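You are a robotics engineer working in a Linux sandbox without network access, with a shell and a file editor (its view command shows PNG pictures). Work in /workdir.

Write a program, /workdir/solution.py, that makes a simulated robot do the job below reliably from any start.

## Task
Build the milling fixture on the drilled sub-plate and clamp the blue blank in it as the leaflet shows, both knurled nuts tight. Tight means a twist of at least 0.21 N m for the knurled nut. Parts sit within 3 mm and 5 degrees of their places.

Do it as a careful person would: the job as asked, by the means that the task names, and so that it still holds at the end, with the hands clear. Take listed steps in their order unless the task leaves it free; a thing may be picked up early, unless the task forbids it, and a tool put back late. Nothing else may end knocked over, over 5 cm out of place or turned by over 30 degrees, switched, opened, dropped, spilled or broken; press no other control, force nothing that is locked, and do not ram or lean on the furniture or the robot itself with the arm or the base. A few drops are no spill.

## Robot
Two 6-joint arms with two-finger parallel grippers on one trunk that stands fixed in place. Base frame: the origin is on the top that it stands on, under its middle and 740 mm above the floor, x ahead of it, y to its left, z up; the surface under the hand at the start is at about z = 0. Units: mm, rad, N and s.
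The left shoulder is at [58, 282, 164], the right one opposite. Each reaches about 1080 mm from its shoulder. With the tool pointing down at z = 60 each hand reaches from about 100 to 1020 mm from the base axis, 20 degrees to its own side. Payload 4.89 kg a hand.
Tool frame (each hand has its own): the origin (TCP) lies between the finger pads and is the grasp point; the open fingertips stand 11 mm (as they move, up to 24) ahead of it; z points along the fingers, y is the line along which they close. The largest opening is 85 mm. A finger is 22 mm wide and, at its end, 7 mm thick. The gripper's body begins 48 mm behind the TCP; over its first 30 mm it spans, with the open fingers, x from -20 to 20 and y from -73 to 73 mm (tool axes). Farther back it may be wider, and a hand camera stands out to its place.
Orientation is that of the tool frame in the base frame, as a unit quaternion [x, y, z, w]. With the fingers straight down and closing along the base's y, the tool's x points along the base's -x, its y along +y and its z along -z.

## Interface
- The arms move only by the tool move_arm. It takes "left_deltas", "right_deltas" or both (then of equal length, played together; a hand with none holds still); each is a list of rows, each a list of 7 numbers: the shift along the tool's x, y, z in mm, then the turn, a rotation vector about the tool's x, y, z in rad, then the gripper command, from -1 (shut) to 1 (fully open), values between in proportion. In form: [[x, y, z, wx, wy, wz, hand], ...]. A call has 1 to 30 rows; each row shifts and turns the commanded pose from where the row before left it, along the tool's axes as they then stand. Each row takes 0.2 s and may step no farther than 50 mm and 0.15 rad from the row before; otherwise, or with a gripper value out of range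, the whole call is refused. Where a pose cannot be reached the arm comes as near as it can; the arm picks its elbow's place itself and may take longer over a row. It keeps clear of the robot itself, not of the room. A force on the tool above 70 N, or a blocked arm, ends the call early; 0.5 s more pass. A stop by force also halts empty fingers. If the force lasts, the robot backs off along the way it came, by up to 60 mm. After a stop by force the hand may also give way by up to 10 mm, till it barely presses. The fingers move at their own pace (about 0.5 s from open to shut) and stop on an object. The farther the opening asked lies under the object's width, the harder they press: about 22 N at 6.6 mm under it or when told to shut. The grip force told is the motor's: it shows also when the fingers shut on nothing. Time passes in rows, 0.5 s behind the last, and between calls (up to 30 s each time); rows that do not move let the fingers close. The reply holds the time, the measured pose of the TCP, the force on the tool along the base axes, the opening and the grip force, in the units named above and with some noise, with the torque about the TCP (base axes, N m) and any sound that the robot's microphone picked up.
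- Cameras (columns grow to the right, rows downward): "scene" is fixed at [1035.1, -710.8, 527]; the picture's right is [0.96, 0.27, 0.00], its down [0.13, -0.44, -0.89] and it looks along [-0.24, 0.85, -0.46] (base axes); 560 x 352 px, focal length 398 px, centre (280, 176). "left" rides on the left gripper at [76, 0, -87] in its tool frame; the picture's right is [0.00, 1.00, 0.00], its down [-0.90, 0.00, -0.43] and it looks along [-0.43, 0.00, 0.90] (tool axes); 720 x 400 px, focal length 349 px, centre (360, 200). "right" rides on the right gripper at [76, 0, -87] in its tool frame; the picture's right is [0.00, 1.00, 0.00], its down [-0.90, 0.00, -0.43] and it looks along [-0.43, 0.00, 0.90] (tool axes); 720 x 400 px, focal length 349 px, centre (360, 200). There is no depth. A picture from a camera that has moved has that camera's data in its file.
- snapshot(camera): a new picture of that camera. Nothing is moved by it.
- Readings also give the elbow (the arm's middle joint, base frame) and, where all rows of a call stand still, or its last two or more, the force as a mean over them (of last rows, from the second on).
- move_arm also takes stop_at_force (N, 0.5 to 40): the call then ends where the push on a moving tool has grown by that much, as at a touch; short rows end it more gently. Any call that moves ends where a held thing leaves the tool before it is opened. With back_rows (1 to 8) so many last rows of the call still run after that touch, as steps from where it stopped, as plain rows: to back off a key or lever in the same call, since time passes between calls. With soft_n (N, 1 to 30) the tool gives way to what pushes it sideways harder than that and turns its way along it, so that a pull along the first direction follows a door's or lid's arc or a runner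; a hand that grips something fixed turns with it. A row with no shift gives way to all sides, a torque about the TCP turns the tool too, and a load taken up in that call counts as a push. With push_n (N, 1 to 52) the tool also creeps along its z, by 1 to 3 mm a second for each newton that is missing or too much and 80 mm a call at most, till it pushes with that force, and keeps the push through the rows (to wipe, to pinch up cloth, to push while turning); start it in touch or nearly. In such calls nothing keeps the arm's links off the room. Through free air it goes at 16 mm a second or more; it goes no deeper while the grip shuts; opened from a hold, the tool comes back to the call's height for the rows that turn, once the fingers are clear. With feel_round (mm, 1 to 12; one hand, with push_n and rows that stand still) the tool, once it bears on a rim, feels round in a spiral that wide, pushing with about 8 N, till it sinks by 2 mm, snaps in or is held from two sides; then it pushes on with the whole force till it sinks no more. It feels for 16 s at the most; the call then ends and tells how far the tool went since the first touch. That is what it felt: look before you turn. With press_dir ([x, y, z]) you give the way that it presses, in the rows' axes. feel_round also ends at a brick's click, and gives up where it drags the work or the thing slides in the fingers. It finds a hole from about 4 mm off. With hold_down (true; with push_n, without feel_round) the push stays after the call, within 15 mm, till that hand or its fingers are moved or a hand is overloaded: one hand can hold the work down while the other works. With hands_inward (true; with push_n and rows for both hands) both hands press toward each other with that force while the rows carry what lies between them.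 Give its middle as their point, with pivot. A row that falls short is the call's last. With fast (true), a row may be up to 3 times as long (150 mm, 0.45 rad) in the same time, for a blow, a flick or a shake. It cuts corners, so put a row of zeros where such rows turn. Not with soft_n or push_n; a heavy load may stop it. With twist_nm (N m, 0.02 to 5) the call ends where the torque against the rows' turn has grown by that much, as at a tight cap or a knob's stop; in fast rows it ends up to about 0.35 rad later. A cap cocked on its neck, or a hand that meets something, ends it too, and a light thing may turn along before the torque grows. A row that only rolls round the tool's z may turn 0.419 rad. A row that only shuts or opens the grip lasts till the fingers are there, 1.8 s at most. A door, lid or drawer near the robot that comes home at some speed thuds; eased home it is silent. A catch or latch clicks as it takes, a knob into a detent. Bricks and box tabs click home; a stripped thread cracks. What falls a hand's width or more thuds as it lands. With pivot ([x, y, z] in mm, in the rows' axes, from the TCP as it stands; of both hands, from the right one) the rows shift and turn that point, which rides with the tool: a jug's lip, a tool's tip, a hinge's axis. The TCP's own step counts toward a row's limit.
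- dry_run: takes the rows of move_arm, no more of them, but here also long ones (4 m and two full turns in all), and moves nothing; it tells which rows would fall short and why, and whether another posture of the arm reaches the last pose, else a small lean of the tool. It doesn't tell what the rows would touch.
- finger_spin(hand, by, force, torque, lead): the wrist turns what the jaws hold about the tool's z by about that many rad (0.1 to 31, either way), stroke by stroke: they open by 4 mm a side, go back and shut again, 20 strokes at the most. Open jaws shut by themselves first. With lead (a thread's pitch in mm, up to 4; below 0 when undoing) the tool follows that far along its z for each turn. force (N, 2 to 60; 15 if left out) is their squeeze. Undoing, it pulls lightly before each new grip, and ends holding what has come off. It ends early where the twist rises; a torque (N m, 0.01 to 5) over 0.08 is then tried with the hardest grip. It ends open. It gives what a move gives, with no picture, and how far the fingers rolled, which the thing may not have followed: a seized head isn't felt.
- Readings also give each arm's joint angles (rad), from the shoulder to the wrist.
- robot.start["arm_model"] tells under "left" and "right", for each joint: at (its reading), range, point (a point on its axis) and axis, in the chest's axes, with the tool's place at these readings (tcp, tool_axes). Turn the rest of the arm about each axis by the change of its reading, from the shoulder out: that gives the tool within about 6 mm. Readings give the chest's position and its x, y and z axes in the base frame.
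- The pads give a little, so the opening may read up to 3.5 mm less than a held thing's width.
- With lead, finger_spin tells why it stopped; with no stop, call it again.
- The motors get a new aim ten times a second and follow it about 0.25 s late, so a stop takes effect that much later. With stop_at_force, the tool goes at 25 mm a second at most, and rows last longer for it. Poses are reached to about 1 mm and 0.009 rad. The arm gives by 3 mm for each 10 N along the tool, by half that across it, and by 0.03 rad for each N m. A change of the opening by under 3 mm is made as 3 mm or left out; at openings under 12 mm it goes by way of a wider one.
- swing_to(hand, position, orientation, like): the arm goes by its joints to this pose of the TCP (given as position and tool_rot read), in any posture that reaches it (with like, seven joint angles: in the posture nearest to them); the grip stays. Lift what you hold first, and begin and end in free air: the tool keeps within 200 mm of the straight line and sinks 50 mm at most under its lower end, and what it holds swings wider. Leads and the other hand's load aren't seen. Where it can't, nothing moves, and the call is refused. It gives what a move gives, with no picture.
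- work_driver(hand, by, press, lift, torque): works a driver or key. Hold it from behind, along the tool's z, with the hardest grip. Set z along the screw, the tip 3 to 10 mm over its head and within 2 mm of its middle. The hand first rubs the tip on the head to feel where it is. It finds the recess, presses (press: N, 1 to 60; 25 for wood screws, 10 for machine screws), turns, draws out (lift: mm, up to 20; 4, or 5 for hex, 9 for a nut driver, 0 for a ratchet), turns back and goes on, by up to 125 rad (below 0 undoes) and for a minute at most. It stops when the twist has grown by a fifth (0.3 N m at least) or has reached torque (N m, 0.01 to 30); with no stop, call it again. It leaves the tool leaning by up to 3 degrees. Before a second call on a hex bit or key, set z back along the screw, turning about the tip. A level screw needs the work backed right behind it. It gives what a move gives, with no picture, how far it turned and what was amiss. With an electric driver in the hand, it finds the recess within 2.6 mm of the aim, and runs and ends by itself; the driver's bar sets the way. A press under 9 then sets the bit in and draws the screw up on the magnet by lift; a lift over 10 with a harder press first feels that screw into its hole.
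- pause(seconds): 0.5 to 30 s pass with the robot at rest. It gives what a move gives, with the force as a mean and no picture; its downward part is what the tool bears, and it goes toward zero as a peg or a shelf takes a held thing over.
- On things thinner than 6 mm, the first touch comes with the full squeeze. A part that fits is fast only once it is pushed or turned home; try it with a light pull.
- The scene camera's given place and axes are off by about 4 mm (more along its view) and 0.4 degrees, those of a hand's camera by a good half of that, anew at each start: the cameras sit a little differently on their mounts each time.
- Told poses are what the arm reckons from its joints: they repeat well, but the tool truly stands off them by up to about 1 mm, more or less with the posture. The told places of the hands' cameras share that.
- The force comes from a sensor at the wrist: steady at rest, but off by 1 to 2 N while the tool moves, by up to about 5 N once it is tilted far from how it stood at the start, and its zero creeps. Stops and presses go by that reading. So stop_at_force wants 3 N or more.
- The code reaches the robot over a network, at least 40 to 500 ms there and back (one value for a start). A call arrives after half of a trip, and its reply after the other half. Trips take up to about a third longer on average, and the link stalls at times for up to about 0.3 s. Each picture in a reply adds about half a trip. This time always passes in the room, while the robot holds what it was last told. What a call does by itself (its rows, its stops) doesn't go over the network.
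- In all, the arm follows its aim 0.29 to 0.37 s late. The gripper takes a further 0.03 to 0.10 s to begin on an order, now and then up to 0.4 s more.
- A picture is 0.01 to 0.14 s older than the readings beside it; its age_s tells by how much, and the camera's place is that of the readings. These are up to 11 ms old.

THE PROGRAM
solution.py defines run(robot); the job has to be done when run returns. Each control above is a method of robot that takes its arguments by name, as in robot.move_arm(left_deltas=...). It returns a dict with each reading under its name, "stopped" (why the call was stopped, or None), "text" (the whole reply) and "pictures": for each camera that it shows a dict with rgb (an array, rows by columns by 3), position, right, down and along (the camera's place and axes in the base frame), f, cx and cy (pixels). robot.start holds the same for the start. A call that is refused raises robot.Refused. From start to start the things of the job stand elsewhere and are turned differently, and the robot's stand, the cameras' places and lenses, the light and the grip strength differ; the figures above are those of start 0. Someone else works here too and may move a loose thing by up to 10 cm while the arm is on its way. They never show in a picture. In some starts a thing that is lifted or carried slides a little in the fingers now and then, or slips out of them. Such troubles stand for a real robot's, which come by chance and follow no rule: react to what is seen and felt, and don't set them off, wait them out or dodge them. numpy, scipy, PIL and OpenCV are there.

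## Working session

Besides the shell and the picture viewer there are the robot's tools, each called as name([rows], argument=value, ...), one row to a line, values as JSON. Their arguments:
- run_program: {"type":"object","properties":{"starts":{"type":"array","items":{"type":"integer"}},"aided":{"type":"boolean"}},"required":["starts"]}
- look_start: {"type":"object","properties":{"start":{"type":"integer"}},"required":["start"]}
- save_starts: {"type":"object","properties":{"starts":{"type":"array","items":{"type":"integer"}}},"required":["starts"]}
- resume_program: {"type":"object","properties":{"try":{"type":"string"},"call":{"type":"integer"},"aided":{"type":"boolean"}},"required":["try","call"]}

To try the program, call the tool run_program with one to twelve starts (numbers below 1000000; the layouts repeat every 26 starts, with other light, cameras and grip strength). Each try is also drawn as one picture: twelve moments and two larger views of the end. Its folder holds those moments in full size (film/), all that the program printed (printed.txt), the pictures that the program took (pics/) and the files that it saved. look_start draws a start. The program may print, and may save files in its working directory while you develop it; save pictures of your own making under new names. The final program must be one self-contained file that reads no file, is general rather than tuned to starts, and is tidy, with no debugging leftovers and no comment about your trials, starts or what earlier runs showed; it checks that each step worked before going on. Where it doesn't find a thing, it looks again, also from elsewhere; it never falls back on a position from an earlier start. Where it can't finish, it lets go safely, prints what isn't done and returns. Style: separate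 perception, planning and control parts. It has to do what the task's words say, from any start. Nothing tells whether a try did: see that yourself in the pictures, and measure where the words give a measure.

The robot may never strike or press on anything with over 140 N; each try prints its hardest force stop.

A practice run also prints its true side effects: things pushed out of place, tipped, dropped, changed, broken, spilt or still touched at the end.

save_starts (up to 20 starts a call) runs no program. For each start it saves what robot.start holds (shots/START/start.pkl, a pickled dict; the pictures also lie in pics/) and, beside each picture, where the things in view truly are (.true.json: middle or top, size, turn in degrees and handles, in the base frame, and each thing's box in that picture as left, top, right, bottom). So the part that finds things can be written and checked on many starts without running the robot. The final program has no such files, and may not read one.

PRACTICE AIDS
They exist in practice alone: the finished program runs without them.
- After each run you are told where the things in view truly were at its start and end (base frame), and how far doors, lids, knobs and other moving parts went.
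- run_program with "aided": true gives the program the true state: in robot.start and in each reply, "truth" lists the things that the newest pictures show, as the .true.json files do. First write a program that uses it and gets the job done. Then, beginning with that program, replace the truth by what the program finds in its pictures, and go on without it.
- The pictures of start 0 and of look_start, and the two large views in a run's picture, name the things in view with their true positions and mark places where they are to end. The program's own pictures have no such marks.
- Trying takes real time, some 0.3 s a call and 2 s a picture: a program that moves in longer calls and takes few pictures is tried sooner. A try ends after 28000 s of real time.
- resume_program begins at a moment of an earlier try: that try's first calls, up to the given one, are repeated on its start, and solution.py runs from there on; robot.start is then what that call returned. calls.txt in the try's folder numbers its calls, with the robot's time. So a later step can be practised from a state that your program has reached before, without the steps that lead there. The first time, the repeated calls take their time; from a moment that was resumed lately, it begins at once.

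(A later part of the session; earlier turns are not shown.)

```bash
cd /workdir && cat src/d_control.py
```

```text
# ======================================================================================
# Control
# ======================================================================================

class Setback(Exception):
    """A step did not work out; it may be tried again after a new look."""


class Arm:
    """One arm with its gripper and hand camera."""

    def __init__(self, robot, side):
        self.robot, self.side = robot, side
        self.reach = Reach(robot.start, side)
        self.error = np.eye(4)                  # takes the poses that this arm tells to the common frame
        self.read(robot.start)
        self.command = 1.0
        self.load, self.width = None, 0.0       # the held part, in the tool frame, and its width
        self.mount = inverse(self.tool) @ View(robot.start["pictures"][side]).told
        self.mount_error = np.eye(4)
        self.palette = None

    def read(self, reply):
        def own(name):
            return reply[f"{self.side}_{name}"]

        self.tool = self.error @ pose(own("position"), Rotation.from_quat(own("tool_rot")).as_matrix())
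        self.gap, self.joints, self.stopped = own("finger_gap"), own("joint angles"), reply["stopped"]

    @property
    def height(self):
        return self.tool[2, 3]

    def correct(self, error):
        self.error, self.tool = error @ self.error, error @ self.tool

    def order(self, control, **arguments):
        try:
            self.read(control(**arguments))
        except self.robot.Refused as refusal:
            raise Setback(f"the {self.side} arm refused: {refusal}") from refusal

    def look(self):
        picture = self.robot.snapshot(camera=self.side)["pictures"][self.side]
        view = View(picture, self.mount_error, gap=self.gap, palette=self.palette, arm_error=self.error)
        view.tool = self.tool = view.told @ inverse(self.mount)
        return view

    def play(self, poses, rest=2, **options):
        """Moves through the poses, one to a row, and rests. Returns whether it ran to its end."""
        steps = [inverse(a) @ b for a, b in zip([self.tool, *poses], poses)] + [np.eye(4)] * rest
        rows = [[*map(float, step[:3, 3]), *map(float, turn_vector(step[:3, :3])), self.command] for step in steps]
        for first in range(0, len(rows), 30):
            self.order(self.robot.move_arm, **{f"{self.side}_deltas": rows[first:first + 30]}, **options)
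            if self.stopped:
                return False
        return True

    def follow(self, poses):
        if not self.play(poses):
            raise Setback(f"the {self.side} arm was stopped on its way: {self.stopped}")

    def go(self, goal, step=12.0, turn_step=0.07):
        self.follow(self.reach.line(self.tool, goal, step, turn_step))

    def settle(self, goal):
        """Goes a short way, and corrects what the joints' play leaves over."""
        for _ in range(3):
            self.go(goal)
            miss = inverse(goal) @ self.tool
            if np.linalg.norm(miss[:3, 3]) < 0.7 and np.linalg.norm(turn_vector(miss[:3, :3])) < 0.012:
                break

    def travel(self, goal, obstacles, gap=None):
        """Goes to a pose by a clear route, gently if it carries something, and arrives with that gap."""
        if gap is not None and gap < self.gap - 3:
            self.open(gap)
        way = self.reach.any_route(self.tool, goal, self.gap, obstacles, self.load)
        if way is None:
            raise Setback(f"no clear way for the {self.side} arm")
        for stop in way:
            self.go(stop, *((24.0, 0.09) if self.load else (36.0, 0.13)))
        if gap is not None and abs(gap - self.gap) > 1:
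            self.open(gap)

    def withdraw(self, obstacles):
        """Draws the empty hand back along its fingers, or upward if there is no room for that."""
        ways = [backed(self.tool, STANDOFF), raised(self.tool, 40.0), backed(self.tool, 25.0), raised(self.tool, 15.0)]
        free = np.all(self.reach.margins(ways, self.gap, obstacles) > 0, axis=1)
        self.go(ways[free.argmax() if free.any() else -1], 8.0)

    def probe(self, goal, force=5.0):
        """Creeps toward a pose until it touches something. Returns how far short it stayed."""
        self.play(self.reach.line(self.tool, goal, 2.5), rest=1, stop_at_force=force)
        return float(np.linalg.norm(goal[:3, 3] - self.tool[:3, 3]))

    def feel_down(self, force=10.0, width=4.0):
        """Presses the held part down, feeling round for the hole if it bears on a rim."""
        down = [float(v) for v in -self.tool[2, :3]]
        self.play([], rest=4, push_n=force, feel_round=width, press_dir=down)

    def open(self, gap):
        self.command, self.load = float(np.clip(gap / 42.5 - 1, -1, 1)), None
        self.play([], rest=1)
        self.play([], rest=2)

    def shut(self, width):
        """Shuts the fingers. Returns whether they hold something of that width."""
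        self.command, self.width = -1.0, width
        self.play([], rest=1)
        self.play([], rest=2)
        return self.holds()

    def holds(self):
        return max(1.0, self.width - 3.6) < self.gap < self.width + 2.0

    def roll(self, angle, **options):
        """Turns the tool about its own axis."""
        count = int(abs(angle) / 0.14) + 1
        self.play([self.tool @ flat_pose(0, 0, 0, a) for a in np.linspace(0, angle, count + 1)[1:]], **options)

    def spin(self, torque, lead):
        """Runs a nut down by some turns and ends open. Returns whether the twist rose to that torque."""
        self.order(self.robot.finger_spin, hand=self.side, by=19.0, force=15.0, torque=torque, lead=lead)
        self.command, self.load = float(self.gap / 42.5 - 1), None
        return "rose to the torque" in (self.stopped or "")

    def unfold(self):
        """Rises clear of the table, and changes to the posture that the planner knows if need be."""
        self.play([raised(self.tool, h) for h in np.linspace(0, max(0.0, 450 - self.height), 12)[1:]])
        above_base = self.reach.base + (140, 180 * self.reach.outward, 436)
        for position in (above_base, above_base + (0, 0, 80), above_base + (100, 60 * self.reach.outward, 0)):
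            if abs(self.joints[0]) < np.pi / 2 and self.joints[5] > 0:
                return
            with suppress(Setback):
                self.order(self.robot.swing_to, hand=self.side, position=position.tolist(), orientation=[0, 1, 0, 0],
                           like=[0, 0, 0, 1.5, 1.5, np.pi / 2, 0])
```

```bash
cd /workdir && sed -n 1,290p src/e_job.py
```

```text
# ======================================================================================
# The job
# ======================================================================================

NUT_TORQUE, NUT_PITCH = 0.32, 1.25
ASIDE = -95.0           # a stand with its middle at this y is out of the left arm's way
MOST_MOVES = 16         # for one step of the leaflet
TABLE_SPOTS = [(850, 110), (900, 340), (700, 340), (970, 80), (850, 480), (700, 100), (650, 500)]
RACK_SPOTS = [(840, -190), (690, -150), (960, -140), (750, -340), (920, -340)]
STAND_SPOTS = [(540, 90), (230, 110)]
NEAR_SPOTS = [(520, 360), (520, -300), (520, 90)]

# The leaflet's steps: each part with its place in the plate's frame.
STEPS = ([("button", pose((*at, PLATE_TOP))) for at in BUTTON_HOLES]
         + [("pin", pose((*at, PLATE_TOP))) for at in PIN_HOLES]
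         + [("post", pose((*at, PLATE_TOP))) for at in POST_HOLES]
         + [("blank", pose((0, 0, 36)))]
         + [("strap", flat_pose(*at, 60, np.pi * (at[0] > 0)) @ pose((-STRAP_STUD_HOLE, 0, 0))) for at in STUDS[::-1]]
         + [("washer", pose((*at, 72))) for at in STUDS[::-1]]
         + [("nut", pose((*at, 80))) for at in STUDS[::-1]])


def sits_at(kind, frame, goal, above=2.5):
    """Whether a part at this pose counts as being at the goal."""
    angle = min(np.linalg.norm(turn_vector(like[:3, :3].T @ frame[:3, :3])) for like in alike(kind, goal))
    square = angle < deg(5) if kind in BLOCKS else frame[:3, 2] @ goal[:3, 2] > np.cos(deg(5))
    return square and apart(frame, goal) < 3.5 and -2.5 < frame[2, 3] - goal[2, 3] < above


def is_on_stud(part, goal):
    """Whether this is a nut that has been started on the stud at its goal."""
    return part.kind == "nut" and sits_at("nut", part.pose, goal, above=10.0)


class Workplace:
    """What is known of the things on the table, and the looking that keeps it true."""

    def __init__(self, robot):
        self.left, self.right = Arm(robot, "left"), Arm(robot, "right")
        self.active = self.left
        self.plate = self.rack = None
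        self.stands = {}        # each leaflet stand, with the pose it was found in
        self.holes = []         # poses in which a peg stands in the rack or the plate
        self.loose = []         # parts that have been found but are not yet in their places
        self.latest = None      # the one of them that was found or set down last
        self.placed = []
        self.steps = list(STEPS)

    def bodies(self, without=None):
        known = [self.plate, self.rack, *self.stands, *self.loose, *self.placed]
        return [body for body in known if body is not None and body is not without]

    def missing(self):
        return Counter(kind for kind, _ in self.steps) - Counter(part.kind for part in self.loose)

    def book(self, part):
        self.loose.append(part)
        self.latest = part
        return part

    def park(self, arm):
        if np.linalg.norm((arm.reach.rest - arm.tool)[:3, 3]) > 10:
            arm.travel(arm.reach.rest, self.bodies())

    def use(self, arm):
        """Gets the other arm out of this one's way."""
        self.park(self.right if arm is self.left else self.left)
        self.active = arm

    def view_of(self, point, distance, arms=None, **options):
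        """A picture of a point by the first of these arms that can take one, or None."""
        for arm in arms or sorted((self.left, self.right), key=lambda arm: arm is not self.active):
            tool = plan_view(arm.reach, arm.mount, arm.tool, np.array(point), distance, self.bodies(), **options)
            if tool is not None:
                self.use(arm)
                arm.travel(tool, self.bodies(), 85.0)
                arm.play([], rest=1)
                return arm.look()
        return None

    def views_of(self, spots, distance, arms=None, rounds=2):
        """Pictures of one spot after another, and then of each again from elsewhere."""
        taken = {spot: [] for spot in spots}
        for spot in spots * rounds:
            view = self.view_of(spot, distance, arms, earlier=taken[spot])
            if view:
                taken[spot].append(view)
                yield view

    # ---- the first look round

    def survey(self):
        for arm in (self.left, self.right):
            arm.unfold()
        self.survey_plate()
        sightings = [self.survey_stand(spot) for spot in STAND_SPOTS]
        self.calibrate(self.left)
        for stand, view in filter(None, sightings):
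            view.camera = view.told @ self.left.mount_error
            self.stands[stand] = stand.pose = refit_stand(view, stand.pose)[0]
        self.survey_loose()
        self.calibrate(self.right)
        self.survey_rack()

    def survey_plate(self):
        for distance in (620, 560):
            for view in self.views_of(on_table(TABLE_SPOTS), distance, [self.left], 1):
                frame = find_plate(view)
                if frame is not None:
                    self.plate = Body("plate", frame)
                    return
        raise Setback("the sub-plate was not found")

    def survey_stand(self, spot):
        for view in self.views_of([(spot[0], spot[1] + aside, 130) for aside in (0, 90, -90)], 500, [self.left]):
            stand = find_stand(view, self.bodies())
            if stand:
                self.stands[stand] = stand.pose
                return stand, view
        return None

    def calibrate(self, arm):
        """Finds a camera's true mounting; the right arm is then matched to the left by the sub-plate."""
        toward = unit((self.plate.middle - arm.reach.base) * (1, 1, 0))
        heading = np.arctan2(toward[1], toward[0])
        views = [self.view_of(self.plate.middle - 45 * toward, distance, [arm], yaws=[heading + deg(yaw)])
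                 for distance, yaw in ((360, 0), (260, 0), (260, 70), (260, -70))]
        views = [view for view in views if view]
        mount_error, frame, quality = calibrate(views, self.plate.pose, list(self.stands))
        if quality < GOOD_FIT:
            raise Setback(f"the {arm.side} camera could not be matched to the sub-plate")
        arm.mount_error, arm.palette = mount_error, Palette.around(views[0], frame)
        if arm is self.left:
            self.plate.pose = frame
        arm.correct(self.plate.pose @ inverse(frame))

    def survey_loose(self):
        """Looks over the table until every part that lies on it has been seen."""
        wanted = sorted(kind for kind, _ in STEPS if kind not in PEGS)
        fixed, found = [self.plate, *self.stands], []
        for view in self.views_of(on_table(TABLE_SPOTS), 400, [self.left], 1):
            found += find_loose(view, fixed)
            self.loose = []
            for _, body in sorted(found, key=lambda item: -item[0]):
                if self.missing()[body.kind] and all(apart(body.pose, other.pose) > 18 for other in self.loose):
                    self.loose.append(body)
            if sorted(body.kind for body in self.loose) == wanted:
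                return

    def survey_rack(self):
        self.rack = next(filter(None, map(find_rack, self.views_of(on_table(RACK_SPOTS), 380, [self.right]))), None)
        if self.rack is None:
            raise Setback("the rack was not found")
        counts, pegs = Counter(kind for kind, _ in STEPS if kind in PEGS), []
        for view in self.views_of([tuple(self.rack.middle)], 260, [self.right], 3):
            pegs = max(pegs, find_pegs(view, self.rack, counts), key=len)
            if len(pegs) == counts.total():
                break
        self.loose += pegs
        self.holes = [peg.pose for peg in pegs] + [self.plate.pose @ place for kind, place in STEPS if kind in PEGS]

    # ---- keeping track of the parts

    def sight(self, arm, part, span=6.0, yaw_span=deg(4)):
        """Updates a part's pose from the hand's camera. Returns whether it is about where it was."""
        view, turns = arm.look(), part.kind in BLOCKS or not is_upright(part.pose)
        frame, quality = locate(view, part.kind, part.pose, self.bodies(part), span, yaw_span * turns)
        if quality < (0.5 if part.kind in BLOCKS else 0.35):
            return False
        ray = unit(frame[:3, 3] - view.eye)
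        grazing, ahead = np.clip((0.55 + ray[2]) / 0.3, 0, 1), unit(ray * (1, 1, 0))
        part.pose = shifted(frame, grazing * ((part.pose - frame)[:3, 3] @ ahead) * ahead)
        return True

    def inspect(self, point, expected=False):
        """Looks at a point from several sides and books a missing part that lies there. Returns it."""
        views, centres = [], []
        for _ in range(3):
            view = self.view_of(point, 270, earlier=views)
            if view:
                strays = [p for p in find_strays(view, self.bodies()) if np.linalg.norm(p - point) < 60]
                if not (strays or views or expected):
                    return None
                point = min(strays, key=lambda stray: np.linalg.norm(stray - point), default=point)
                views.append(view)
                centres.append(point)
        places = [*itertools.product(PEGS, self.holes), *((kind, self.plate.pose @ at) for kind, at in self.steps)]
        for first, centre in enumerate(centres if len(views) > 1 else ()):
            fits = []
            for kind in self.missing():
                guesses = [frame for name, frame in places if name == kind and apart(frame, pose(centre)) < 25]
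                fits.append((kind, *identify(views[first:] + views[:first], kind, centre, self.bodies(), guesses)))
            kind, frame, quality = max(fits, key=lambda fit: fit[2])
            if quality > GOOD_FIT:
                return self.book(Body(kind, frame))
        return None

    def forget_moved(self, view):
        """Strikes off the loose parts that this view should show and does not."""
        for part in list(self.loose):
            others = self.bodies(part)
            if view.shows(apply(part.pose, part.shape.skin), others).mean() > 0.9 and part.distance(view.eye[None]) < 480:
                if locate(view, part.kind, part.pose, others, 4.0)[1] < 0.25:
                    self.loose.remove(part)

    def search(self, near):
        """Looks for the missing parts, first round a point and then farther and farther from it."""
        spots = on_table([near[:2], *TABLE_SPOTS, *RACK_SPOTS, *NEAR_SPOTS])
        spots.sort(key=lambda spot: np.linalg.norm(np.subtract(spot, near)))
        dismissed = []
        for view in self.views_of(spots[:1] + spots, 380):
            self.forget_moved(view)
            for point in sorted(find_strays(view, self.bodies()), key=lambda point: np.linalg.norm(point - near)):
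                known = sum(np.linalg.norm(point - other) < 30 for other in dismissed) > 1
                if 380 < point[0] < 1100 and -480 < point[1] < 560 and not known and not self.inspect(point):
                    dismissed.append(point)
                if not self.missing():
                    return


def on_table(spots):
    return [(float(x), float(y), 0.0) for x, y in spots]


class Job(Workplace):
    """Builds the fixture step by step, and picks up again after a setback."""

    def __init__(self, robot):
        super().__init__(robot)
        self.last_seen = np.array((*TABLE_SPOTS[0], 0.0))       # where a missing part is looked for first
        self.shunned = []                                       # hand poses that have failed in this step

    # ---- the leaflet stands

    def slide_once(self, stand, goal):
        """Slides a leaflet stand by its top edge, taking just its weight, and looks where it ends."""
        arm = self.left
        self.use(arm)
        grip = plan_slide(arm.reach, stand, goal, self.bodies(stand))
        if grip is None:
            raise Setback("a leaflet stand cannot be slid")
        grasp = stand.pose @ grip
        arm.travel(backed(grasp, STANDOFF), self.bodies(), STAND_GAP)
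        arm.settle(backed(grasp, STANDOFF))
        if arm.probe(grasp, 4.0) < 5 and arm.shut(3.0):
            with suppress(Setback):
                arm.go(raised(arm.tool, 2.0))
                arm.go(raised(goal @ grip, 2.0), 10.0, 0.02)
                arm.go(raised(arm.tool, -2.0))
            moved = arm.tool @ inverse(grip)
            stand.pose = flat_pose(*moved[:2, 3], 0, yaw_of(moved))
        arm.open(STAND_GAP)
        arm.go(backed(arm.tool, STANDOFF))
        for view in self.views_of([tuple(stand.middle)], 500, [arm], 3):
            frame, quality = refit_stand(view, stand.pose)
            found = Body("stand", frame) if quality > GOOD_FIT else find_stand(view, self.bodies(stand))
            if found:
                stand.pose = found.pose
                return

    def slide(self, stand, goal):
        for _ in range(4):
            if apart(stand.pose, goal) < 15 and abs(wrap(yaw_of(stand.pose) - yaw_of(goal))) < deg(8):
                return
            self.slide_once(stand, goal)
        raise Setback("a leaflet stand does not stay where it is slid")

    def options(self, part):
        """Both arms as things stand, then each with some of the stands slid out of its way."""
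        aside = {stand: shifted(home, (0, ASIDE - home[1, 3], 0)) for stand, home in self.stands.items()}
        found = []
        for arm, wanted in ((self.right, self.stands), (self.left, aside)):
            movable = [stand for stand in wanted if apart(stand.pose, wanted[stand]) > 30]
            for count in range(len(movable) + 1):
                for group in itertools.combinations(movable, count):
                    obstacles = [Body("stand", wanted[body]) if body in group else body for body in self.bodies(part)]
                    found.append(Option(arm, obstacles, {stand: wanted[stand] for stand in group}))
        return sorted(found, key=lambda option: len(option.slides))

    # ---- handling the parts

    def reach_for(self, part, move, gap):
        """Comes up to a part, looks at it afresh and returns the hand's pose on it.

        The part is off the books from here on, until it has been seen at rest again.
        """
        arm = move.option.arm
        self.use(arm)
```

```bash
cd /workdir && sed -n 291,560p src/e_job.py; cat dev/chaos.py; cat build.sh
```

```text
        part.pose = move.start
        arm.travel(backed(part.pose @ move.grip, STANDOFF), self.bodies(), gap)
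        there = self.sight(arm, part)
        grasp, self.last_seen = part.pose @ move.grip, part.middle
        if there and np.any(arm.reach.margins([grasp], gap, self.bodies(part)) < (1.0, 3.0, -0.3)):
            raise Setback(f"the {part.kind} needs another grip")
        self.loose.remove(part)
        if not there:
            raise Setback(f"the {part.kind} is not where it was")
        arm.settle(backed(grasp, 30.0))
        return grasp

    def grasp(self, part, move):
        arm = move.option.arm
        grasp = self.reach_for(part, move, opening(move.width))
        if arm.probe(grasp, 6.0) > 3:
            raise Setback(f"the fingers met something on their way to the {part.kind}")
        arm.settle(grasp)
        if not arm.shut(move.width):
            raise Setback(f"the fingers missed the {part.kind}")
        arm.load = Body(part.kind, shifted(inverse(move.grip), (inverse(arm.tool) @ grasp)[:3, 3] * (1, 0, 1)))

    def line_up(self, arm, goal, height):
        """Brings the held part over its goal by sight. Returns the hand's pose with the part home."""
        arm.travel(raised(goal @ inverse(arm.load.pose), height), self.bodies())
        if not arm.holds():
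            raise Setback(f"the {arm.load.kind} has slipped out of the fingers")
        arm.play([], rest=1)
        view = arm.look()
        arm.load.pose = find_held(view, arm.load)[0]
        for base in (self.plate, self.rack):
            if base.distance(goal[None, :3, 3] * (1, 1, 0)) <= 0:
                blockers = self.bodies(base) + [Body(arm.load.kind, view.tool @ arm.load.pose)]
                seen, quality = refine([view], base.shape, base.pose, blockers, (1.5, 1.5, 0.7, 0, 0, 0.003),
                                       reaches=(9, 6, 4, 3, 2, 1.5))
                goal = seen @ inverse(base.pose) @ goal if quality > 0.35 else goal
        home = goal @ inverse(arm.load.pose)
        arm.settle(raised(home, height - 5))
        return home

    def put(self, arm, goal):
        """Sets the held part down at its goal, feeling for the hole or stud if there is one."""
        kind = arm.load.kind
        height, fitted = clearing_height(kind, goal, self.bodies()), rest_level(kind, goal) > 1
        floor = (goal @ inverse(arm.load.pose))[2, 3]       # the hand's height at the end if nothing has slid
        for _ in range(3):
            home = self.line_up(arm, goal, height)
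            arm.probe(raised(home, min(floor - home[2, 3], 0) - 3.0))
            if fitted and arm.height - floor > 6.0:
                arm.feel_down()
            if fitted and 1.5 < arm.height - floor < 7.0:
                arm.probe(raised(arm.tool, -10.0), 10.0)
            if arm.height < max(floor + 7.0, home[2, 3] + 3.0) and arm.holds():
                return self.release(arm, kind, goal, home)
            arm.go(raised(arm.tool, home[2, 3] + height - arm.height), 5.0)
        raise Setback(f"the {kind} does not go home")

    def release(self, arm, kind, goal, home):
        """Lets go of a part and books it where it is seen; looks closely unless it was felt to seat."""
        part, seated = Body(kind, goal), abs(arm.height - home[2, 3]) < 3.0
        self.last_seen = part.middle
        arm.open(opening(arm.width))
        arm.withdraw(self.bodies() + [part])
        if seated and self.sight(arm, part, 4.0) and sits_at(kind, part.pose, goal):
            part.pose = goal if rest_level(kind, goal) > RACK_TOP + 1 else part.pose
            return self.book(part)
        return self.inspect(self.last_seen, expected=True)

    def screw_on(self, arm, goal):
        """Starts the held nut on its stud, then runs it down."""
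        home = self.line_up(arm, goal, clearing_height("nut", goal, self.bodies()) + 2)
        arm.probe(raised(home, 2.0), 4.0)
        arm.feel_down(6.0, 3.0)
        arm.roll(min(4.5, ROLL_LIMIT + arm.reach.solve(arm.tool[None])[1][0]), push_n=5.0)
        if not arm.holds() or apart(arm.tool, home) > 4.5:
            raise Setback("the nut did not start on its stud")
        return self.tighten(arm, goal, home)

    def tighten(self, arm, goal, home):
        """Spins the nut down until the wrist has felt the full twist twice in a row."""
        self.last_seen, felt = goal[:3, 3], []
        while len(felt) < 8 and arm.height > home[2, 3] - 6:
            felt.append(arm.spin(NUT_TORQUE, NUT_PITCH))
            if felt[-2:] == [True, True]:
                return self.release(arm, "nut", goal, raised(home, 0.5))
        raise Setback("the nut does not come tight")

    def shove(self, part, move):
        """Drags a part along under the fingertips, or pushes it with their side."""
        arm = move.option.arm
        touch = self.reach_for(part, move, move.width)
        if move.manner == "drag":
            arm.settle(raised(touch, 6.0))
            arm.probe(raised(touch, -6.0), 4.0)
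            if abs(arm.height - touch[2, 3]) > 4.5:
                raise Setback(f"the fingers did not land on the {part.kind}")
            arm.go(raised(arm.tool, -3.5))
        elif arm.probe(touch) > 4:
            raise Setback(f"the fingers met something on their way to the {part.kind}")
        grip, path = inverse(part.pose) @ arm.tool, drag_path(part.pose, move.goal)
        arm.play([frame @ grip for frame in path], stop_at_force=25.0)
        part.pose = arm.tool @ inverse(grip)
        arm.go(raised(arm.tool, 10.0))
        part.pose = flat_pose(*part.pose[:2, 3], 0, yaw_of(part.pose)) if lies_flat(move.start) else part.pose
        self.last_seen = part.middle
        arm.withdraw(self.bodies() + [part])
        if lies_flat(move.start) and self.sight(arm, part, 14.0, deg(24)):
            return self.book(part)
        return self.inspect(self.last_seen, expected=True)

    def let_go(self, arm):
        """Empties the hand without dropping anything, and draws it back."""
        if arm.load is not None:
            self.last_seen = arm.tool[:3, 3] * (1, 1, 0)
            if arm.gap > 2:
                with suppress(Setback):
                    self.set_aside(arm)
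        if arm.command == -1.0:
            arm.open(opening(arm.gap) + 4)
        with suppress(Setback):
            arm.withdraw(self.bodies())

    def set_aside(self, arm):
        """Lowers whatever the hand holds onto a free spot of the table."""
        load = Body(arm.load.kind, arm.tool @ arm.load.pose)
        drop = apply(load.pose, load.shape.corners)[:, 2].min()
        for spot in free_spots(load.kind, load.middle, self.bodies()):
            tool = shifted(arm.tool, spot - load.middle * (1, 1, 0) - drop * UP)
            if np.all(arm.reach.margins([raised(tool, 5.0), raised(tool, 30.0)], 85.0, self.bodies()) > 0):
                arm.travel(raised(tool, 30.0), self.bodies())
                arm.probe(raised(tool, -20.0))
                self.last_seen = spot
                return

    # ---- the leaflet's steps

    def moves(self, part, goal):
        """Tries one way after another to bring a part nearer to its goal, the plainest first."""
        kind, options = part.kind, self.options(part)
        if is_on_stud(part, goal):
            yield plan_move(options, kind, part.pose, goal)
            return
        usual = [option for option in options if not (option.slides and kind in PEGS)]
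        spots = free_spots(kind, goal[:3, 3], [body for option in options for body in option.obstacles])
        stops = table_stops(kind, spots, np.eye(3))
        if kind in PEGS:
            others = [body for body in self.loose + self.placed if body is not part]
            stops = [hole for hole in self.holes if apart(hole, part.pose) > 5 and apart(hole, goal) > 5
                     and all(body.distance(hole[None, :3, 3] + 5 * UP) > 13 for body in others)]
        yield plan_move(usual, kind, part.pose, goal, [], True, self.shunned)
        yield plan_move(usual, kind, part.pose, goal, stops, True, self.shunned)
        yield plan_move(options, kind, part.pose, goal, [], False, self.shunned)
        yield plan_move(options, kind, part.pose, goal, stops, False, self.shunned)
        if kind in BLOCKS and lies_flat(part.pose):
            yield from (plan_drag(option, kind, part.pose, goal) for option in options)
        stops += table_stops(kind, spots, ON_ITS_SIDE)
        as_it_lies = squared(kind, part.pose, deg(55))[:3, :3]
        if max(as_it_lies[2]) < 0.9 or as_it_lies[2, 1] > 0.9:
            stops += table_stops(kind, spots, as_it_lies)
        yield plan_move(options, kind, part.pose, goal, stops, False, self.shunned)
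        manners = ["push"] if kind in PEGS else ["push", "drag"]
        for shift, manner, option in itertools.product(shove_shifts(part, self.bodies(part)), manners, options):
            yield plan_shove(option, part, shift, manner, self.shunned)

    def plan(self, part, goal):
        return next(filter(None, self.moves(part, goal)), None)

    def make(self, part, move, goal):
        """Makes one move. Returns the part that is seen where it ends, if any."""
        for stand, there in move.option.slides.items():
            self.slide(stand, there)
        if move.manner != "carry":
            return self.shove(part, move)
        arm = move.option.arm
        self.grasp(part, move)
        if is_on_stud(part, goal):
            return self.tighten(arm, goal, goal @ move.grip)
        arm.go(raised(arm.tool, clearing_height(part.kind, part.pose, self.bodies())), 5.0)
        screws = part.kind == "nut" and sits_at("nut", move.goal, goal)
        return (self.screw_on if screws else self.put)(arm, move.goal)

    def advance(self, kind, goal):
        """Moves a part of this kind toward its goal. Returns it once it is seen to be there."""
        parts = [part for part in self.loose if part.kind == kind]
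        for part in sorted(parts, key=lambda part: (part is not self.latest, apart(part.pose, goal))):
            if kind != "nut" and sits_at(kind, part.pose, goal):
                return part
            move = self.plan(part, goal)
            if move is not None:
                self.shunned.append(move.start @ move.grip)
                part = self.make(part, move, goal)
                if move.manner == "carry":
                    self.shunned.pop()
                return part if part is not None and part.kind == kind and sits_at(kind, part.pose, goal) else None
        self.last_seen = parts[0].middle
        self.loose.remove(parts[0])
        raise Setback(f"no hand can take the {kind} as it seems to lie")

    def do_step(self, kind, goal):
        self.shunned, given_up = [], Counter()
        for _ in range(MOST_MOVES):
            try:
                if self.missing() - given_up:
                    self.search(self.last_seen)
                    given_up = self.missing()
                if all(part.kind != kind for part in self.loose):
                    break
                part = self.advance(kind, goal)
                if part is not None:
                    return part
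            except Setback as trouble:
                print(f"Trying again: {trouble}.")
                self.let_go(self.active)
        raise Setback(f"a {kind} could not be put in its place")

    def build(self):
        while self.steps:
            kind, place = self.steps[0]
            part = self.do_step(kind, self.plate.pose @ place)
            self.loose.remove(part)
            self.placed.append(part)
            self.steps.pop(0)

    def tidy_up(self):
        """Slides the leaflet stands back and takes the hands clear."""
        for stand, home in self.stands.items():
            self.slide(stand, home)
        for arm in (self.left, self.right):
            self.park(arm)


def persist(job, action, tries):
    """Does something, again after a setback. Returns whether it was done."""
    for _ in range(tries):
        try:
            action()
            return True
        except Setback as trouble:
            print(f"Setback: {trouble}.")
            with suppress(Setback):
                job.let_go(job.active)
    return False


def run(robot):
    job = Job(robot)
    if persist(job, job.survey, 3):
        persist(job, job.build, 1)
    if not persist(job, job.tidy_up, 3):
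        print("Not done: the leaflet stands may not be back in their places.")
    if job.steps:
        print("Not done: still to be fitted are", ", ".join(kind for kind, _ in job.steps) + ".")
    else:
        print("Done: the fixture is built and both nuts are tight.")

# ---- DEV ONLY: own drops and false beliefs, to practise the recovery
CHAOS_FROM = globals().get('CHAOS_FROM', {}); CHAOS_AGAIN = globals().get('CHAOS_AGAIN', 1)
_C = dict(rng=None, left=CHAOS_DROPS, moves=CHAOS_MOVES, cut=None)
def _rng():
    if _C['rng'] is None:
        _C['rng'] = np.random.default_rng(int(_S['job'].left.robot.start['pictures']['left']['rgb'].sum()) + CHAOS_SEED)
    return _C['rng']
_travel = Arm.travel
def _travel2(s, goal, obstacles, gap=None):
    if s.load is not None and _C['left'] > 0 and sys._getframe(1).f_code.co_name == 'line_up' and _rng().random() < CHAOS_P.get(s.load.kind, 0):
        way = s.reach.any_route(s.tool, goal, s.gap, obstacles, s.load)
        if way:
            poses, at = [], s.tool
            for stop in way: poses += s.reach.line(at, stop, 24.0, 0.09); at = stop
            n = int(_rng().integers(int(len(poses) * CHAOS_FROM.get(s.load.kind, 0)), len(poses))); CHAOS_P[s.load.kind] *= CHAOS_AGAIN; _C['left'] -= 1; poses += [poses[-1]] * 4
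            _log('CHAOS drop', s.load.kind, n, len(poses) - 4)
            path = poses[:n + 2]; steps = [inverse(a) @ b for a, b in zip([s.tool, *path], path)] + [np.eye(4)] * 3
            rows = [[*map(float, st[:3, 3]), *map(float, turn_vector(st[:3, :3])), -1.0 if i < n else float((s.gap + 9) / 42.5 - 1)] for i, st in enumerate(steps)]
            cuts = [0] + ([max(1, len(rows) - 12)] if len(rows) > 30 else []) + [len(rows)]
            for a, b in zip(cuts, cuts[1:]):
                for k in range(a, b, 30): s.order(s.robot.move_arm, **{f"{s.side}_deltas": rows[k:min(b, k + 30)]})
            s.play([], rest=1); s.play([], rest=2)
            raise Setback('CHAOS drop')
    return _travel(s, goal, obstacles, gap)
Arm.travel = _travel2
_advance = Job.advance
def _advance2(s, kind, goal):
    parts = [p for p in s.loose if p.kind == kind and p.pose[2, 3] < 1 and p is not s.latest]
    if parts and _C['moves'] > 0 and _rng().random() < CHAOS_MOVE_P:
        p = min(parts, key=lambda p: apart(p.pose, goal))
        for _ in range(50):
            a, d = _rng().uniform(0, 6.28), _rng().uniform(15, 100)
            f = nudged(p.pose, np.array([d * np.cos(a), d * np.sin(a), 0, 0, 0, _rng().normal(0, 0.3)]))
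            if f[0, 3] < 1000 and support_gap(p.shape, [raised(f, 3.0)], s.bodies(p))[0] > 2.9:
                _log('CHAOS belief', _fmt(p), _fmt(f)); p.pose = f; _C['moves'] -= 1; break
    return _advance(s, kind, goal)
Job.advance = _advance2

_build = Job.build
def _build2(s):
    if _rng().random() >= globals().get('CHAOS_FLIP', 0): return _build(s)
    global grips_at_goal
    keep = grips_at_goal, Job.screw_on, globals()['is_on_stud']; _C['left'] = _C['moves'] = 0
    grips_at_goal = lambda kind: True; Job.screw_on = Job.put; globals()['is_on_stud'] = lambda *a: False
    for kind in _rng().permutation(['nut', 'strap', 'washer'])[:3]:
        part = min((p for p in s.loose if p.kind == kind), key=lambda p: p.middle[0]); s.latest = part
        spots = free_spots(kind, np.array([800., 350, 0]), s.bodies(part)); yaw = flat_pose(0, 0, 0, _rng().uniform(0, 6.28))
        if kind == 'washer':
            rest = pose((0, 0, 11.5), ON_ITS_SIDE); goals = [flat_pose(*spot, a) @ rest for spot in spots[:4] for a in np.arange(0, 6.2, .8)]
            goal = next(g for g in goals if plan_move(s.options(part), kind, part.pose, g, [], False))
        else:
            goal = pose(spots[0]) @ yaw @ pose((0, 0, SHAPES[kind].high[2]), turn((np.pi, 0, 0)))
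        for g in (goal, pose(spots[0])):
            _log('CHAOS flip', kind, _fmt(g))
            try: s.do_step(kind, g)
            except Setback as e: _log('PRINT flip failed', e)
    s.steps = []; s.stands = {}
Job.build = _build2
#!/bin/bash
# build.sh [final | "chaos settings"]
cd /workdir; cat src/*.py > solution.py
[ "$1" = final ] || cat dev/debug.py >> solution.py
if [ -n "$1" ] && [ "$1" != final ]; then echo "$1" >> solution.py; cat dev/chaos.py >> solution.py; fi
python3 -c "import ast;ast.parse(open('solution.py').read())" && wc -l solution.py
```

```bash
cd /workdir && cat dev/debug.py; cat dev/lib.py | head -80; cat dev/cases.py; cat dev/lg; cat dev/ev; ls; ls runs* | tail -20
```

```text
# ---- DEV ONLY
import pickle as _pickle, time as _time, traceback as _tb, functools as _ft
np.set_printoptions(precision=1, suppress=True, linewidth=200)
_LOG = open('log.txt', 'w'); _S = dict(n=0, t=0, call=0, truth={}, job=None)
def _log(*a): print(f"[{_S['call']} {_S['t']:.0f}]", *a, file=_LOG, flush=True)
def _fmt(v):
    if isinstance(v, np.ndarray) and v.shape == (4, 4):
        return f"{v[:3,3]}y{np.degrees(yaw_of(v)):.1f}t{np.degrees(np.arccos(np.clip(v[2,2],-1,1))):.1f}"
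    if isinstance(v, Body): return v.kind + _fmt(v.pose)
    if isinstance(v, Move):
        def ln(f): t = f @ v.grip; return f"{np.degrees(np.arccos(min(1, -t[2, 2]))) * np.sign(-t[2, 0]):.0f}"
        return f"M({v.manner} {v.option.arm.side} c{v.cost:.1f} w{v.width:.0f} lean {ln(v.start)}>{ln(v.goal)} tip{apply(v.grip, (0, 0, fingertip(v.width)))} to {_fmt(v.goal)}{' slide%d' % len(v.option.slides) if v.option.slides else ''})"
    if isinstance(v, Arm): return v.side
    if isinstance(v, View): return f"v{getattr(v,'n','')}"
    if isinstance(v, (float, np.floating)): return f"{v:.2f}"
    if isinstance(v, (list, tuple)): return '(' + ' '.join(map(_fmt, v)) + ')' if len(v) < 10 else '(..)'
    if isinstance(v, (Job, Reach, Shape, Palette, Option)) or callable(v): return ''
    return str(v)
class _Robot:
    def __init__(s, r): s.r = r; s.start = r.start; s.Refused = r.Refused
    def __getattr__(s, name):
        def call(**kw):
            if _S['t'] > globals().get('TIME_CAP', 2600): raise RuntimeError('DEV time cap')
            o = getattr(s.r, name)(**kw); _S['call'] += 1; _S['t'] = o.get('t', _S['t']); _S['last'] = o
            extra = [l for l in o['text'].split('\n') if l and not l.startswith(('left_', 'right_', 't:', 'chest', 'hardest')) and 'joints allow' not in l]
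            opts = {k: v for k, v in kw.items() if 'deltas' not in k and k != 'press_dir'}
            if name != 'snapshot':
                side = kw.get('hand') or ('left' if 'left_deltas' in kw else 'right')
                if extra or opts: _log('     ', name, opts, o[side + '_position'], 'f', o[side + '_force'], 'tq', o[side + '_wrist_torque'], 'gap', o[side + '_finger_gap'], *[e[:150] for e in extra])
                arm = _S['job'] and getattr(_S['job'], side)
                if arm and arm.load and o.get('truth'):
                    T = pose(o[side + '_position'], Rotation.from_quat(o[side + '_tool_rot']).as_matrix())
                    c = [x for x in o['truth'] if arm.load.kind in x['name']]
                    if c:
                        x = min(c, key=lambda x: np.linalg.norm(np.array(x['centre']) - T[:3, 3])); r = apply(inverse(T), x['centre'])
                        if _S.get('held') is arm.load and np.linalg.norm(r - _S['rel']) > 2.0: _log('SLID', arm.load.kind, 'tool', r - _S['rel'], 'base', T[:3, :3] @ (r - _S['rel']), 'tilt', x['tilt'], 'at', x['centre'])
                        _S['held'], _S['rel'] = arm.load, r
            return o
        return call
def _truth(kind, near):
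    t = _S['last'].get('truth')
    if not t: return ''
    c = [x for x in t if {'strap': 'strap', 'stand': 'leaflet'}.get(kind, kind) in x['name']]
    if not c: return 'TRUTH none'
    x = min(c, key=lambda x: np.linalg.norm(np.array(x['centre']) - near))
    return f"TRUTH {x['centre']} y{x['yaw']} t{x['tilt']} z{x['foot_top_z']}"
def _wrap(owner, name, before=False, args=True):
    f = owner[name] if isinstance(owner, dict) else getattr(owner, name)
    @_ft.wraps(f)
    def g(*a, **k):
        if before: _log('>', name, *map(_fmt, a))
        t = _time.process_time()
        try: r = f(*a, **k)
        except Setback as e: _log('!!', name, e); raise
        t = _time.process_time() - t
        if not before:
            tail = ''
            if name == 'locate': tail = _truth(a[1], r[0][:3, 3])
            if name == 'identify': tail = _fmt(a[0]) + a[1] + ' mid' + str(apply(r[0], SHAPES[a[1]].middle)) + _truth(a[1], r[0][:3, 3])
            if name == 'find_strays': tail = _fmt(a[0])
            if name == 'find_held': tail = 'world ' + _fmt(a[0].tool @ r[0]) + _truth(a[1].kind, a[0].tool[:3, 3])
            if name != 'locate' or sys._getframe(1).f_code.co_name in ('sight',):
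                _log('  ', name, *(map(_fmt, a) if args else ()), '=>', _fmt(r), tail, f'{t:.1f}s' if t > 1 else '')
        return r
    if isinstance(owner, dict): owner[name] = g
    else: setattr(owner, name, g)
import sys
_look = Arm.look
def _look2(s):
    v = _look(s); _S['n'] += 1; v.n = _S['n']; o = _S['last']
    _pickle.dump(dict(pictures=o['pictures'], truth=o.get('truth'), err=s.mount_error, aerr=s.error, gap=s.gap, tool=v.tool, palette=s.palette and (s.palette.table, s.palette.metal),
                      load=s.load and (s.load.kind, s.load.pose), bodies=[(b.kind, b.pose) for b in _S['job'].bodies()]), open(f'v{v.n}.pkl', 'wb'))
    return v
Arm.look = _look2
for _n in ('locate', 'find_held', 'find_stand', 'refit_stand', 'find_plate', 'find_rack', 'find_pegs', 'find_loose', 'calibrate', 'identify', 'find_strays'):
    if _n in globals() and _n != 'refit_stand': _wrap(globals(), _n, args=_n in ('locate', 'find_held', 'find_stand'))
for _n in ('grasp', 'put', 'shove', 'slide_once', 'screw_on', 'tighten', 'let_go', 'set_aside', 'search', 'inspect'):
    if hasattr(Job, _n): _wrap(Job, _n, before=True)
_wrap(Job, 'plan', args=False)
_init = Job.__init__
def _init2(s, r): _init(s, r); _S['job'] = s
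Job.__init__ = _init2
_print = print
def print(*a, **k):
    _print(*a, **k)
    if 'file' not in k: _log('PRINT', *a)
_run = run
def run(robot):
    try: _run(_Robot(robot))
    except Exception: _log(_tb.format_exc()); print(_tb.format_exc()[-600:])
    _log('END cpu', round(_time.process_time()))
import glob,pickle,json,sys,time
for _f in sorted(glob.glob('/workdir/src/*.py')): exec(compile(open(_f).read(),_f,'exec'))
np.set_printoptions(precision=2,suppress=True,linewidth=200)
MOUNT=pose((76,0,-87),Rotation.from_matrix(np.array([[0,1,0],[-.9026,0,-.4305],[-.4305,0,.9026]]).T).as_matrix())
def getview(path,err=np.eye(4),gap=85.0):
    if path.endswith('.pkl'):
        o=pickle.load(open(path,'rb')); pic=list(o['pictures'].values())[0]
    else:
        pic=json.load(open(path[:-4]+'.json')); pic['rgb']=cv2.imread(path)[...,::-1].copy(); o={}
    v=View(pic,err,None,gap); v.tool=v.told@inverse(MOUNT); v.raw=pic['rgb']; v.truth=o.get('truth'); return v
def overlay(view,items,blockers=(),zoom=4,half=60,centre=None,gamma=0.8):
    c=view.project(apply(items[0][1],SHAPES[items[0][0]].middle)) if centre is None else np.array(centre)
    hw,hh=(half,half) if np.isscalar(half) else half
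    M=np.array([[zoom,0,(hw-c[0])*zoom],[0,zoom,(hh-c[1])*zoom]],float)
    im=cv2.warpAffine(((view.raw/255.)**gamma*255).astype(np.uint8),M,(int(2*hw*zoom),int(2*hh*zoom)),flags=cv2.INTER_CUBIC)
    for k,fr in items:
        e=view.visible_edges(SHAPES[k],fr,blockers)
        for p in view.project(apply(fr,e[:,:3]))*zoom+M[:,2]: cv2.circle(im,(round(p[0]),round(p[1])),1 if zoom>=2 else 0,(255,0,255),-1)
    return im
def sheet(ims,cols,path='/workdir/pics/m.png'):
    h=max(i.shape[0] for i in ims); w=max(i.shape[1] for i in ims); rows=-(-len(ims)//cols)
    W=np.zeros((rows*h,cols*w,3),np.uint8)
    for k,i in enumerate(ims): W[(k//cols)*h:(k//cols)*h+i.shape[0],(k%cols)*w:(k%cols)*w+i.shape[1]]=i
    cv2.imwrite(path,W[...,::-1])
KIND={'heel post':'post','locating pin':'pin','rest button':'button','milling blank':'blank','strap clamp':'strap','thick washer':'washer','knurled nut':'nut','leaflet':'stand'}
def truth_bodies(things):
    out=[]
    for t in things:
        k=KIND.get(t['name'])
        if not k: continue
        x,y,z=t['centre']; yaw=deg(t['yaw'])
        if k in PEGS: f=flat_pose(x,y,t['foot_top_z'][0]+SHANK)
        elif k=='stand': f=flat_pose(x,y,0,yaw-np.pi/2)
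        elif k=='strap': f=flat_pose(x,y,t['foot_top_z'][0],yaw+np.pi)
        else: f=flat_pose(x,y,t['foot_top_z'][0],yaw)
        out.append(Body(k,f))
    return out
def layout(n):
    things=[]
    for f in sorted(glob.glob(f'/workdir/shots/{n%26}/pics/*.true.json')):
        for t in json.load(open(f))['things']:
            if not any(t['centre']==u['centre'] for u in things): things.append(t)
    b=truth_bodies(things)
    if sum(x.kind=='stand' for x in b)<2: b.append(Body('stand',flat_pose(214,110,0,np.pi)))
    return [Body('plate',flat_pose(835,110,0,np.pi/2)),Body('rack',flat_pose(840,-190,0,np.pi/2))]+b
def rv(run,n):
    o=pickle.load(open(glob.glob(f'/workdir/runs/{run}*/v{n}.pkl')[0],'rb')); pic=list(o['pictures'].values())[0]
    v=View(pic,o['err'],o['tool'],o['gap'],None,o.get('aerr',np.eye(4))); v.raw=pic['rgb']; v.truth=o['truth']; v.bodies=[Body(*b[:2]) for b in o['bodies']]
    v.palette=o['palette'] and Palette(*o['palette']); v.load=o['load'] and Body(*o['load']); return v
def full(v,extra=(),zoom=1):
    return overlay(v,[(b.kind,b.pose) for b in list(v.bodies)+list(extra)],zoom=zoom,half=(360,200),centre=(360,200),gamma=1)
exec(open('/workdir/dev/sim.py').read().split("if __name__")[0])
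import re
def from_run(run,n=None):
    n=n or max(int(re.search(r'v(\d+)\.pkl',f).group(1)) for f in glob.glob(f'/workdir/runs/{run}/v*.pkl'))
    v=rv(run,n); j=fake(int(run.split('start')[1])); homes=list(j.stands.values())
    j.plate,j.rack=v.bodies[:2]; st=[b for b in v.bodies if b.kind=='stand']
    j.stands={b:min(homes,key=lambda h:abs(h[0,3]-b.pose[0,3])) for b in st}
    rest=[b for b in v.bodies[2:] if b.kind!='stand']; j.placed=[]; j.steps=list(STEPS)
    while j.steps:
        k,p=j.steps[0]; c=[b for b in rest if b.kind==k and sits_at(k,b.pose,j.plate.pose@p)]
        if not c: break
        j.placed.append(c[0]); rest.remove(c[0]); j.steps.pop(0)
    j.loose=rest; return j
#!/bin/bash
# lg run-dir-glob [sed range]
sed -n "${2:-1,\$}p" /workdir/runs/$1/log.txt | sed 's/; the commanded pose.*//; s/stopped in row/STOP/; s/the force on the tool changed by as much as was asked//; s/(right hand)://; s/(left hand)://; s/move_arm//; s/the [a-z]* tool went since the first touch/went/; s/t0\.0//g; s/(\.\.) [0-9.]* [0-9.]*//; s/   */ /g; s/prior None//; s/stop_at_force/saf/; s/\[ */[/g; s/it sank and bears again, or is held from two sides/sank/' | cut -c1-${W:-210}
#!/bin/bash
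# ev RUN : only the events round setbacks
cd /workdir; W=400 dev/lg $1 | grep -E "CHAOS|identify|PRINT|> (shove|set_aside)|Traceback|Error|plan =>.*(t[1-9][0-9.]*[ )]| [0-9][0-9]+\.[0-9]s)" | grep -v "put CHAOS\|on CHAOS\|again: CHAOS\|None False\|no hand can" | sed 's/^\[\([0-9]*\) [0-9]*\]/\1/; s/PRINT Trying again//; s/identify => /id/; s/ z\[.*\]//; s/(v[0-9]* v[0-9]* \(v[0-9]*\))/\1 /; s/TRUTH/T/; s/\.0,/,/g; s/was stopped on its way//' | uniq -f1 | cut -c1-${W:-170}
build.sh
dev
pics
runs
shots
solution.py
src
src_v1
src_v2a
start0
tab.py
024_start82
024_start83
024_start84
024_start85
024_start86
024_start87
024_start88
024_start90
025_start104
025_start105
025_start106
025_start107
025_start108
025_start109
025_start110
025_start111
025_start112
025_start113
025_start114
025_start116
```

```bash
cd /workdir && cp -r src src_v2b && cat dev/sim.py; W=230 dev/lg 025_start111 | grep -n -E "slide|stand" | head -30
```

```text
exec(open('/workdir/dev/lib.py').read())
from types import SimpleNamespace as NS
ST=pickle.load(open('/workdir/shots/0/start.pkl','rb'))
def ln(v,f): t=f@v.grip; return f"{np.degrees(np.arccos(min(1,-t[2,2])))*np.sign(-t[2,0]):.0f}"
def fm(v): return f"{v.option.arm.side[0]} c{v.cost:.1f} w{v.width:.0f} {ln(v,v.start)}>{ln(v,v.goal)} {v.goal[:3,3].round().astype(int).tolist()}t{np.degrees(np.arccos(v.goal[2,2].clip(-1,1))):.0f}{' S%d'%len(v.option.slides) if v.option.slides else ''}"
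def fake(n,rng=None,noise=0):
    j=Job.__new__(Job); B=layout(n)
    if rng is not None:
        off=flat_pose(*rng.normal(0,noise,2),0,0)
        for b in B: b.pose=off@b.pose
    j.left,j.right=(NS(side=s,reach=Reach(ST,s)) for s in ('left','right'))
    j.plate,j.rack=B[:2]; j.stands={b:b.pose for b in B if b.kind=='stand'}; j.loose=[b for b in B[2:] if b.kind!='stand']; j.placed=[]; j.steps=list(STEPS); j.shunned=[]; j.latest=None
    j.holes=[b.pose for b in j.loose if b.kind in PEGS]+[j.plate.pose@p for k,p in STEPS if k in PEGS]
    return j
def route_ok(j,part,m):
    r=m.option.arm.reach; obs=m.option.obstacles; load=Body(part.kind,inverse(m.grip))
    a=raised(m.start@m.grip,clearing_height(part.kind,m.start,obs)); b=raised(m.goal@m.grip,clearing_height(part.kind,m.goal,obs))
    return r.any_route(a,b,m.width,obs,load) is not None
def step(j,part=None,most=8):
    kind,place=j.steps[0]; goal=j.plate.pose@place; out=[]
    part=part or min((b for b in j.loose if b.kind==kind),key=lambda b:apart(b.pose,goal))
    for _ in range(most):
        t=time.time(); m=j.plan(part,goal)
        if m is None: out.append('NONE'); break
        for s,p in m.option.slides.items(): s.pose=p
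        out.append((m.manner.upper()+' %d '%np.degrees(wrap(yaw_of(m.goal)-yaw_of(m.start))) if m.manner!='carry' else '' if route_ok(j,part,m) else 'NOROUTE ')+fm(m)+f' {time.time()-t:.0f}s'); part.pose=standard(kind,m.goal)
        if m.width<3: j._way=unit((m.goal-m.start)[:3,3]); out[-1]=out[-1][:5]+out[-1][7]+' '+ln(m,m.start)+f' {(m.goal-m.start)[:2,3].round().astype(int).tolist()} {time.time()-t:.0f}s'; part.pose=resettle(j,part); out[-1]+=' -> '+desc(part)
        if sits_at(kind,part.pose,goal): break
    else: out.append('LOOP')
    part.pose=goal; j.loose.remove(part); j.placed.append(part); j.steps.pop(0)
    return kind+': '+' | '.join(out)
if __name__=='__main__' and sys.argv[0].endswith('sim.py'):
    for n in map(int,sys.argv[1:]):
        j=fake(n); print('layout',n,dict(j.missing()))
        while j.steps: print('  ',step(j),flush=True)
2:[9 15] find_stand v2 (plate[838.3 106.3 0. ]y90.2) => stand[623.9 -24.6 -0. ]y-2.0 
3:[12 19] find_stand v3 (plate[838.3 106.3 0. ]y90.2 stand[623.9 -24.6 -0. ]y-2.0) => stand[214.7 121.2 -0. ]y-179.7 
57:[168 307] plan => M(carry left c10.0 w10 lean -30>-30 tip[-7.5 0. 16. ] to [835.6 133.7 24. ]y60.0 slide2) 5.3s
58:[168 307] > slide_once stand[620.6 -20.9 -0. ]y-2.3 [620.6 -95. -0. ]y-2.3
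60:[188 350] find_stand v31 (..) => stand[616.2 -120.7 -0. ]y178.2 
61:[188 350] > slide_once stand[616.2 -120.7 -0. ]y178.2 [620.6 -95. -0. ]y-2.3
62:[188 350] !! slide_once a leaflet stand cannot be slid
63:[188 350] PRINT Trying again: a leaflet stand cannot be slid.
65:[189 353] plan => M(carry left c8.8 w10 lean -37>-38 tip[-7. 0. 17.1] to [835.6 133.7 24. ]y75.0 slide1) 3.3s
66:[189 353] > slide_once stand[212.7 125.1 -0. ]y179.7 [212.7 -95. -0. ]y179.7
68:[207 391] > grasp pin[814.8 -123.3 18. ]y89.9 M(carry left c8.8 w10 lean -37>-38 tip[-7. 0. 17.1] to [835.6 133.7 24. ]y75.0 slide1)
94:[268 494] plan => M(carry right c19.1 w40 lean 0>-0 tip[-6.5 0. 8. ] to [762.4 -311.9 8. ]y108.0t90.0 slide1) 53.5s
95:[268 494] > slide_once stand[616.2 -120.7 -0. ]y178.2 [620.6 -20.9 -0. ]y-2.3
96:[268 494] !! slide_once a leaflet stand cannot be slid
97:[268 494] PRINT Trying again: a leaflet stand cannot be slid.
99:[269 527] plan => M(carry right c19.4 w40 lean 0>0 tip[-6.5 0. 8. ] to [771.9 -315. 8. ]y36.0t90.0 slide1) 52.0s
100:[269 527] > slide_once stand[616.2 -120.7 -0. ]y178.2 [620.6 -20.9 -0. ]y-2.3
101:[269 527] !! slide_once a leaflet stand cannot be slid
102:[269 527] PRINT Trying again: a leaflet stand cannot be slid.
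104:[270 559] plan => M(carry right c22.1 w40 lean 0>-0 tip[-6.5 0. 8. ] to [762.4 -311.9 8. ]y108.0t90.0 slide1) 55.7s
105:[270 559] > slide_once stand[616.2 -120.7 -0. ]y178.2 [620.6 -20.9 -0. ]y-2.3
106:[270 559] !! slide_once a leaflet stand cannot be slid
107:[270 559] PRINT Trying again: a leaflet stand cannot be slid.
110:[271 590] plan => M(carry right c22.4 w40 lean 0>0 tip[-6.5 0. 8. ] to [771.9 -315. 8. ]y36.0t90.0 slide1) 61.9s
111:[271 590] > slide_once stand[616.2 -120.7 -0. ]y178.2 [620.6 -20.9 -0. ]y-2.3
112:[271 590] !! slide_once a leaflet stand cannot be slid
113:[271 590] PRINT Trying again: a leaflet stand cannot be slid.
116:[272 622] plan => M(carry right c23.9 w40 lean -30>-30 tip[-0.8 -4.5 8. ] to [762.4 -311.9 8. ]y108.0t90.0 slide2) 50.0s
117:[272 622] > slide_once stand[616.2 -120.7 -0. ]y178.2 [620.6 -20.9 -0. ]y-2.3
118:[272 622] !! slide_once a leaflet stand cannot be slid
```

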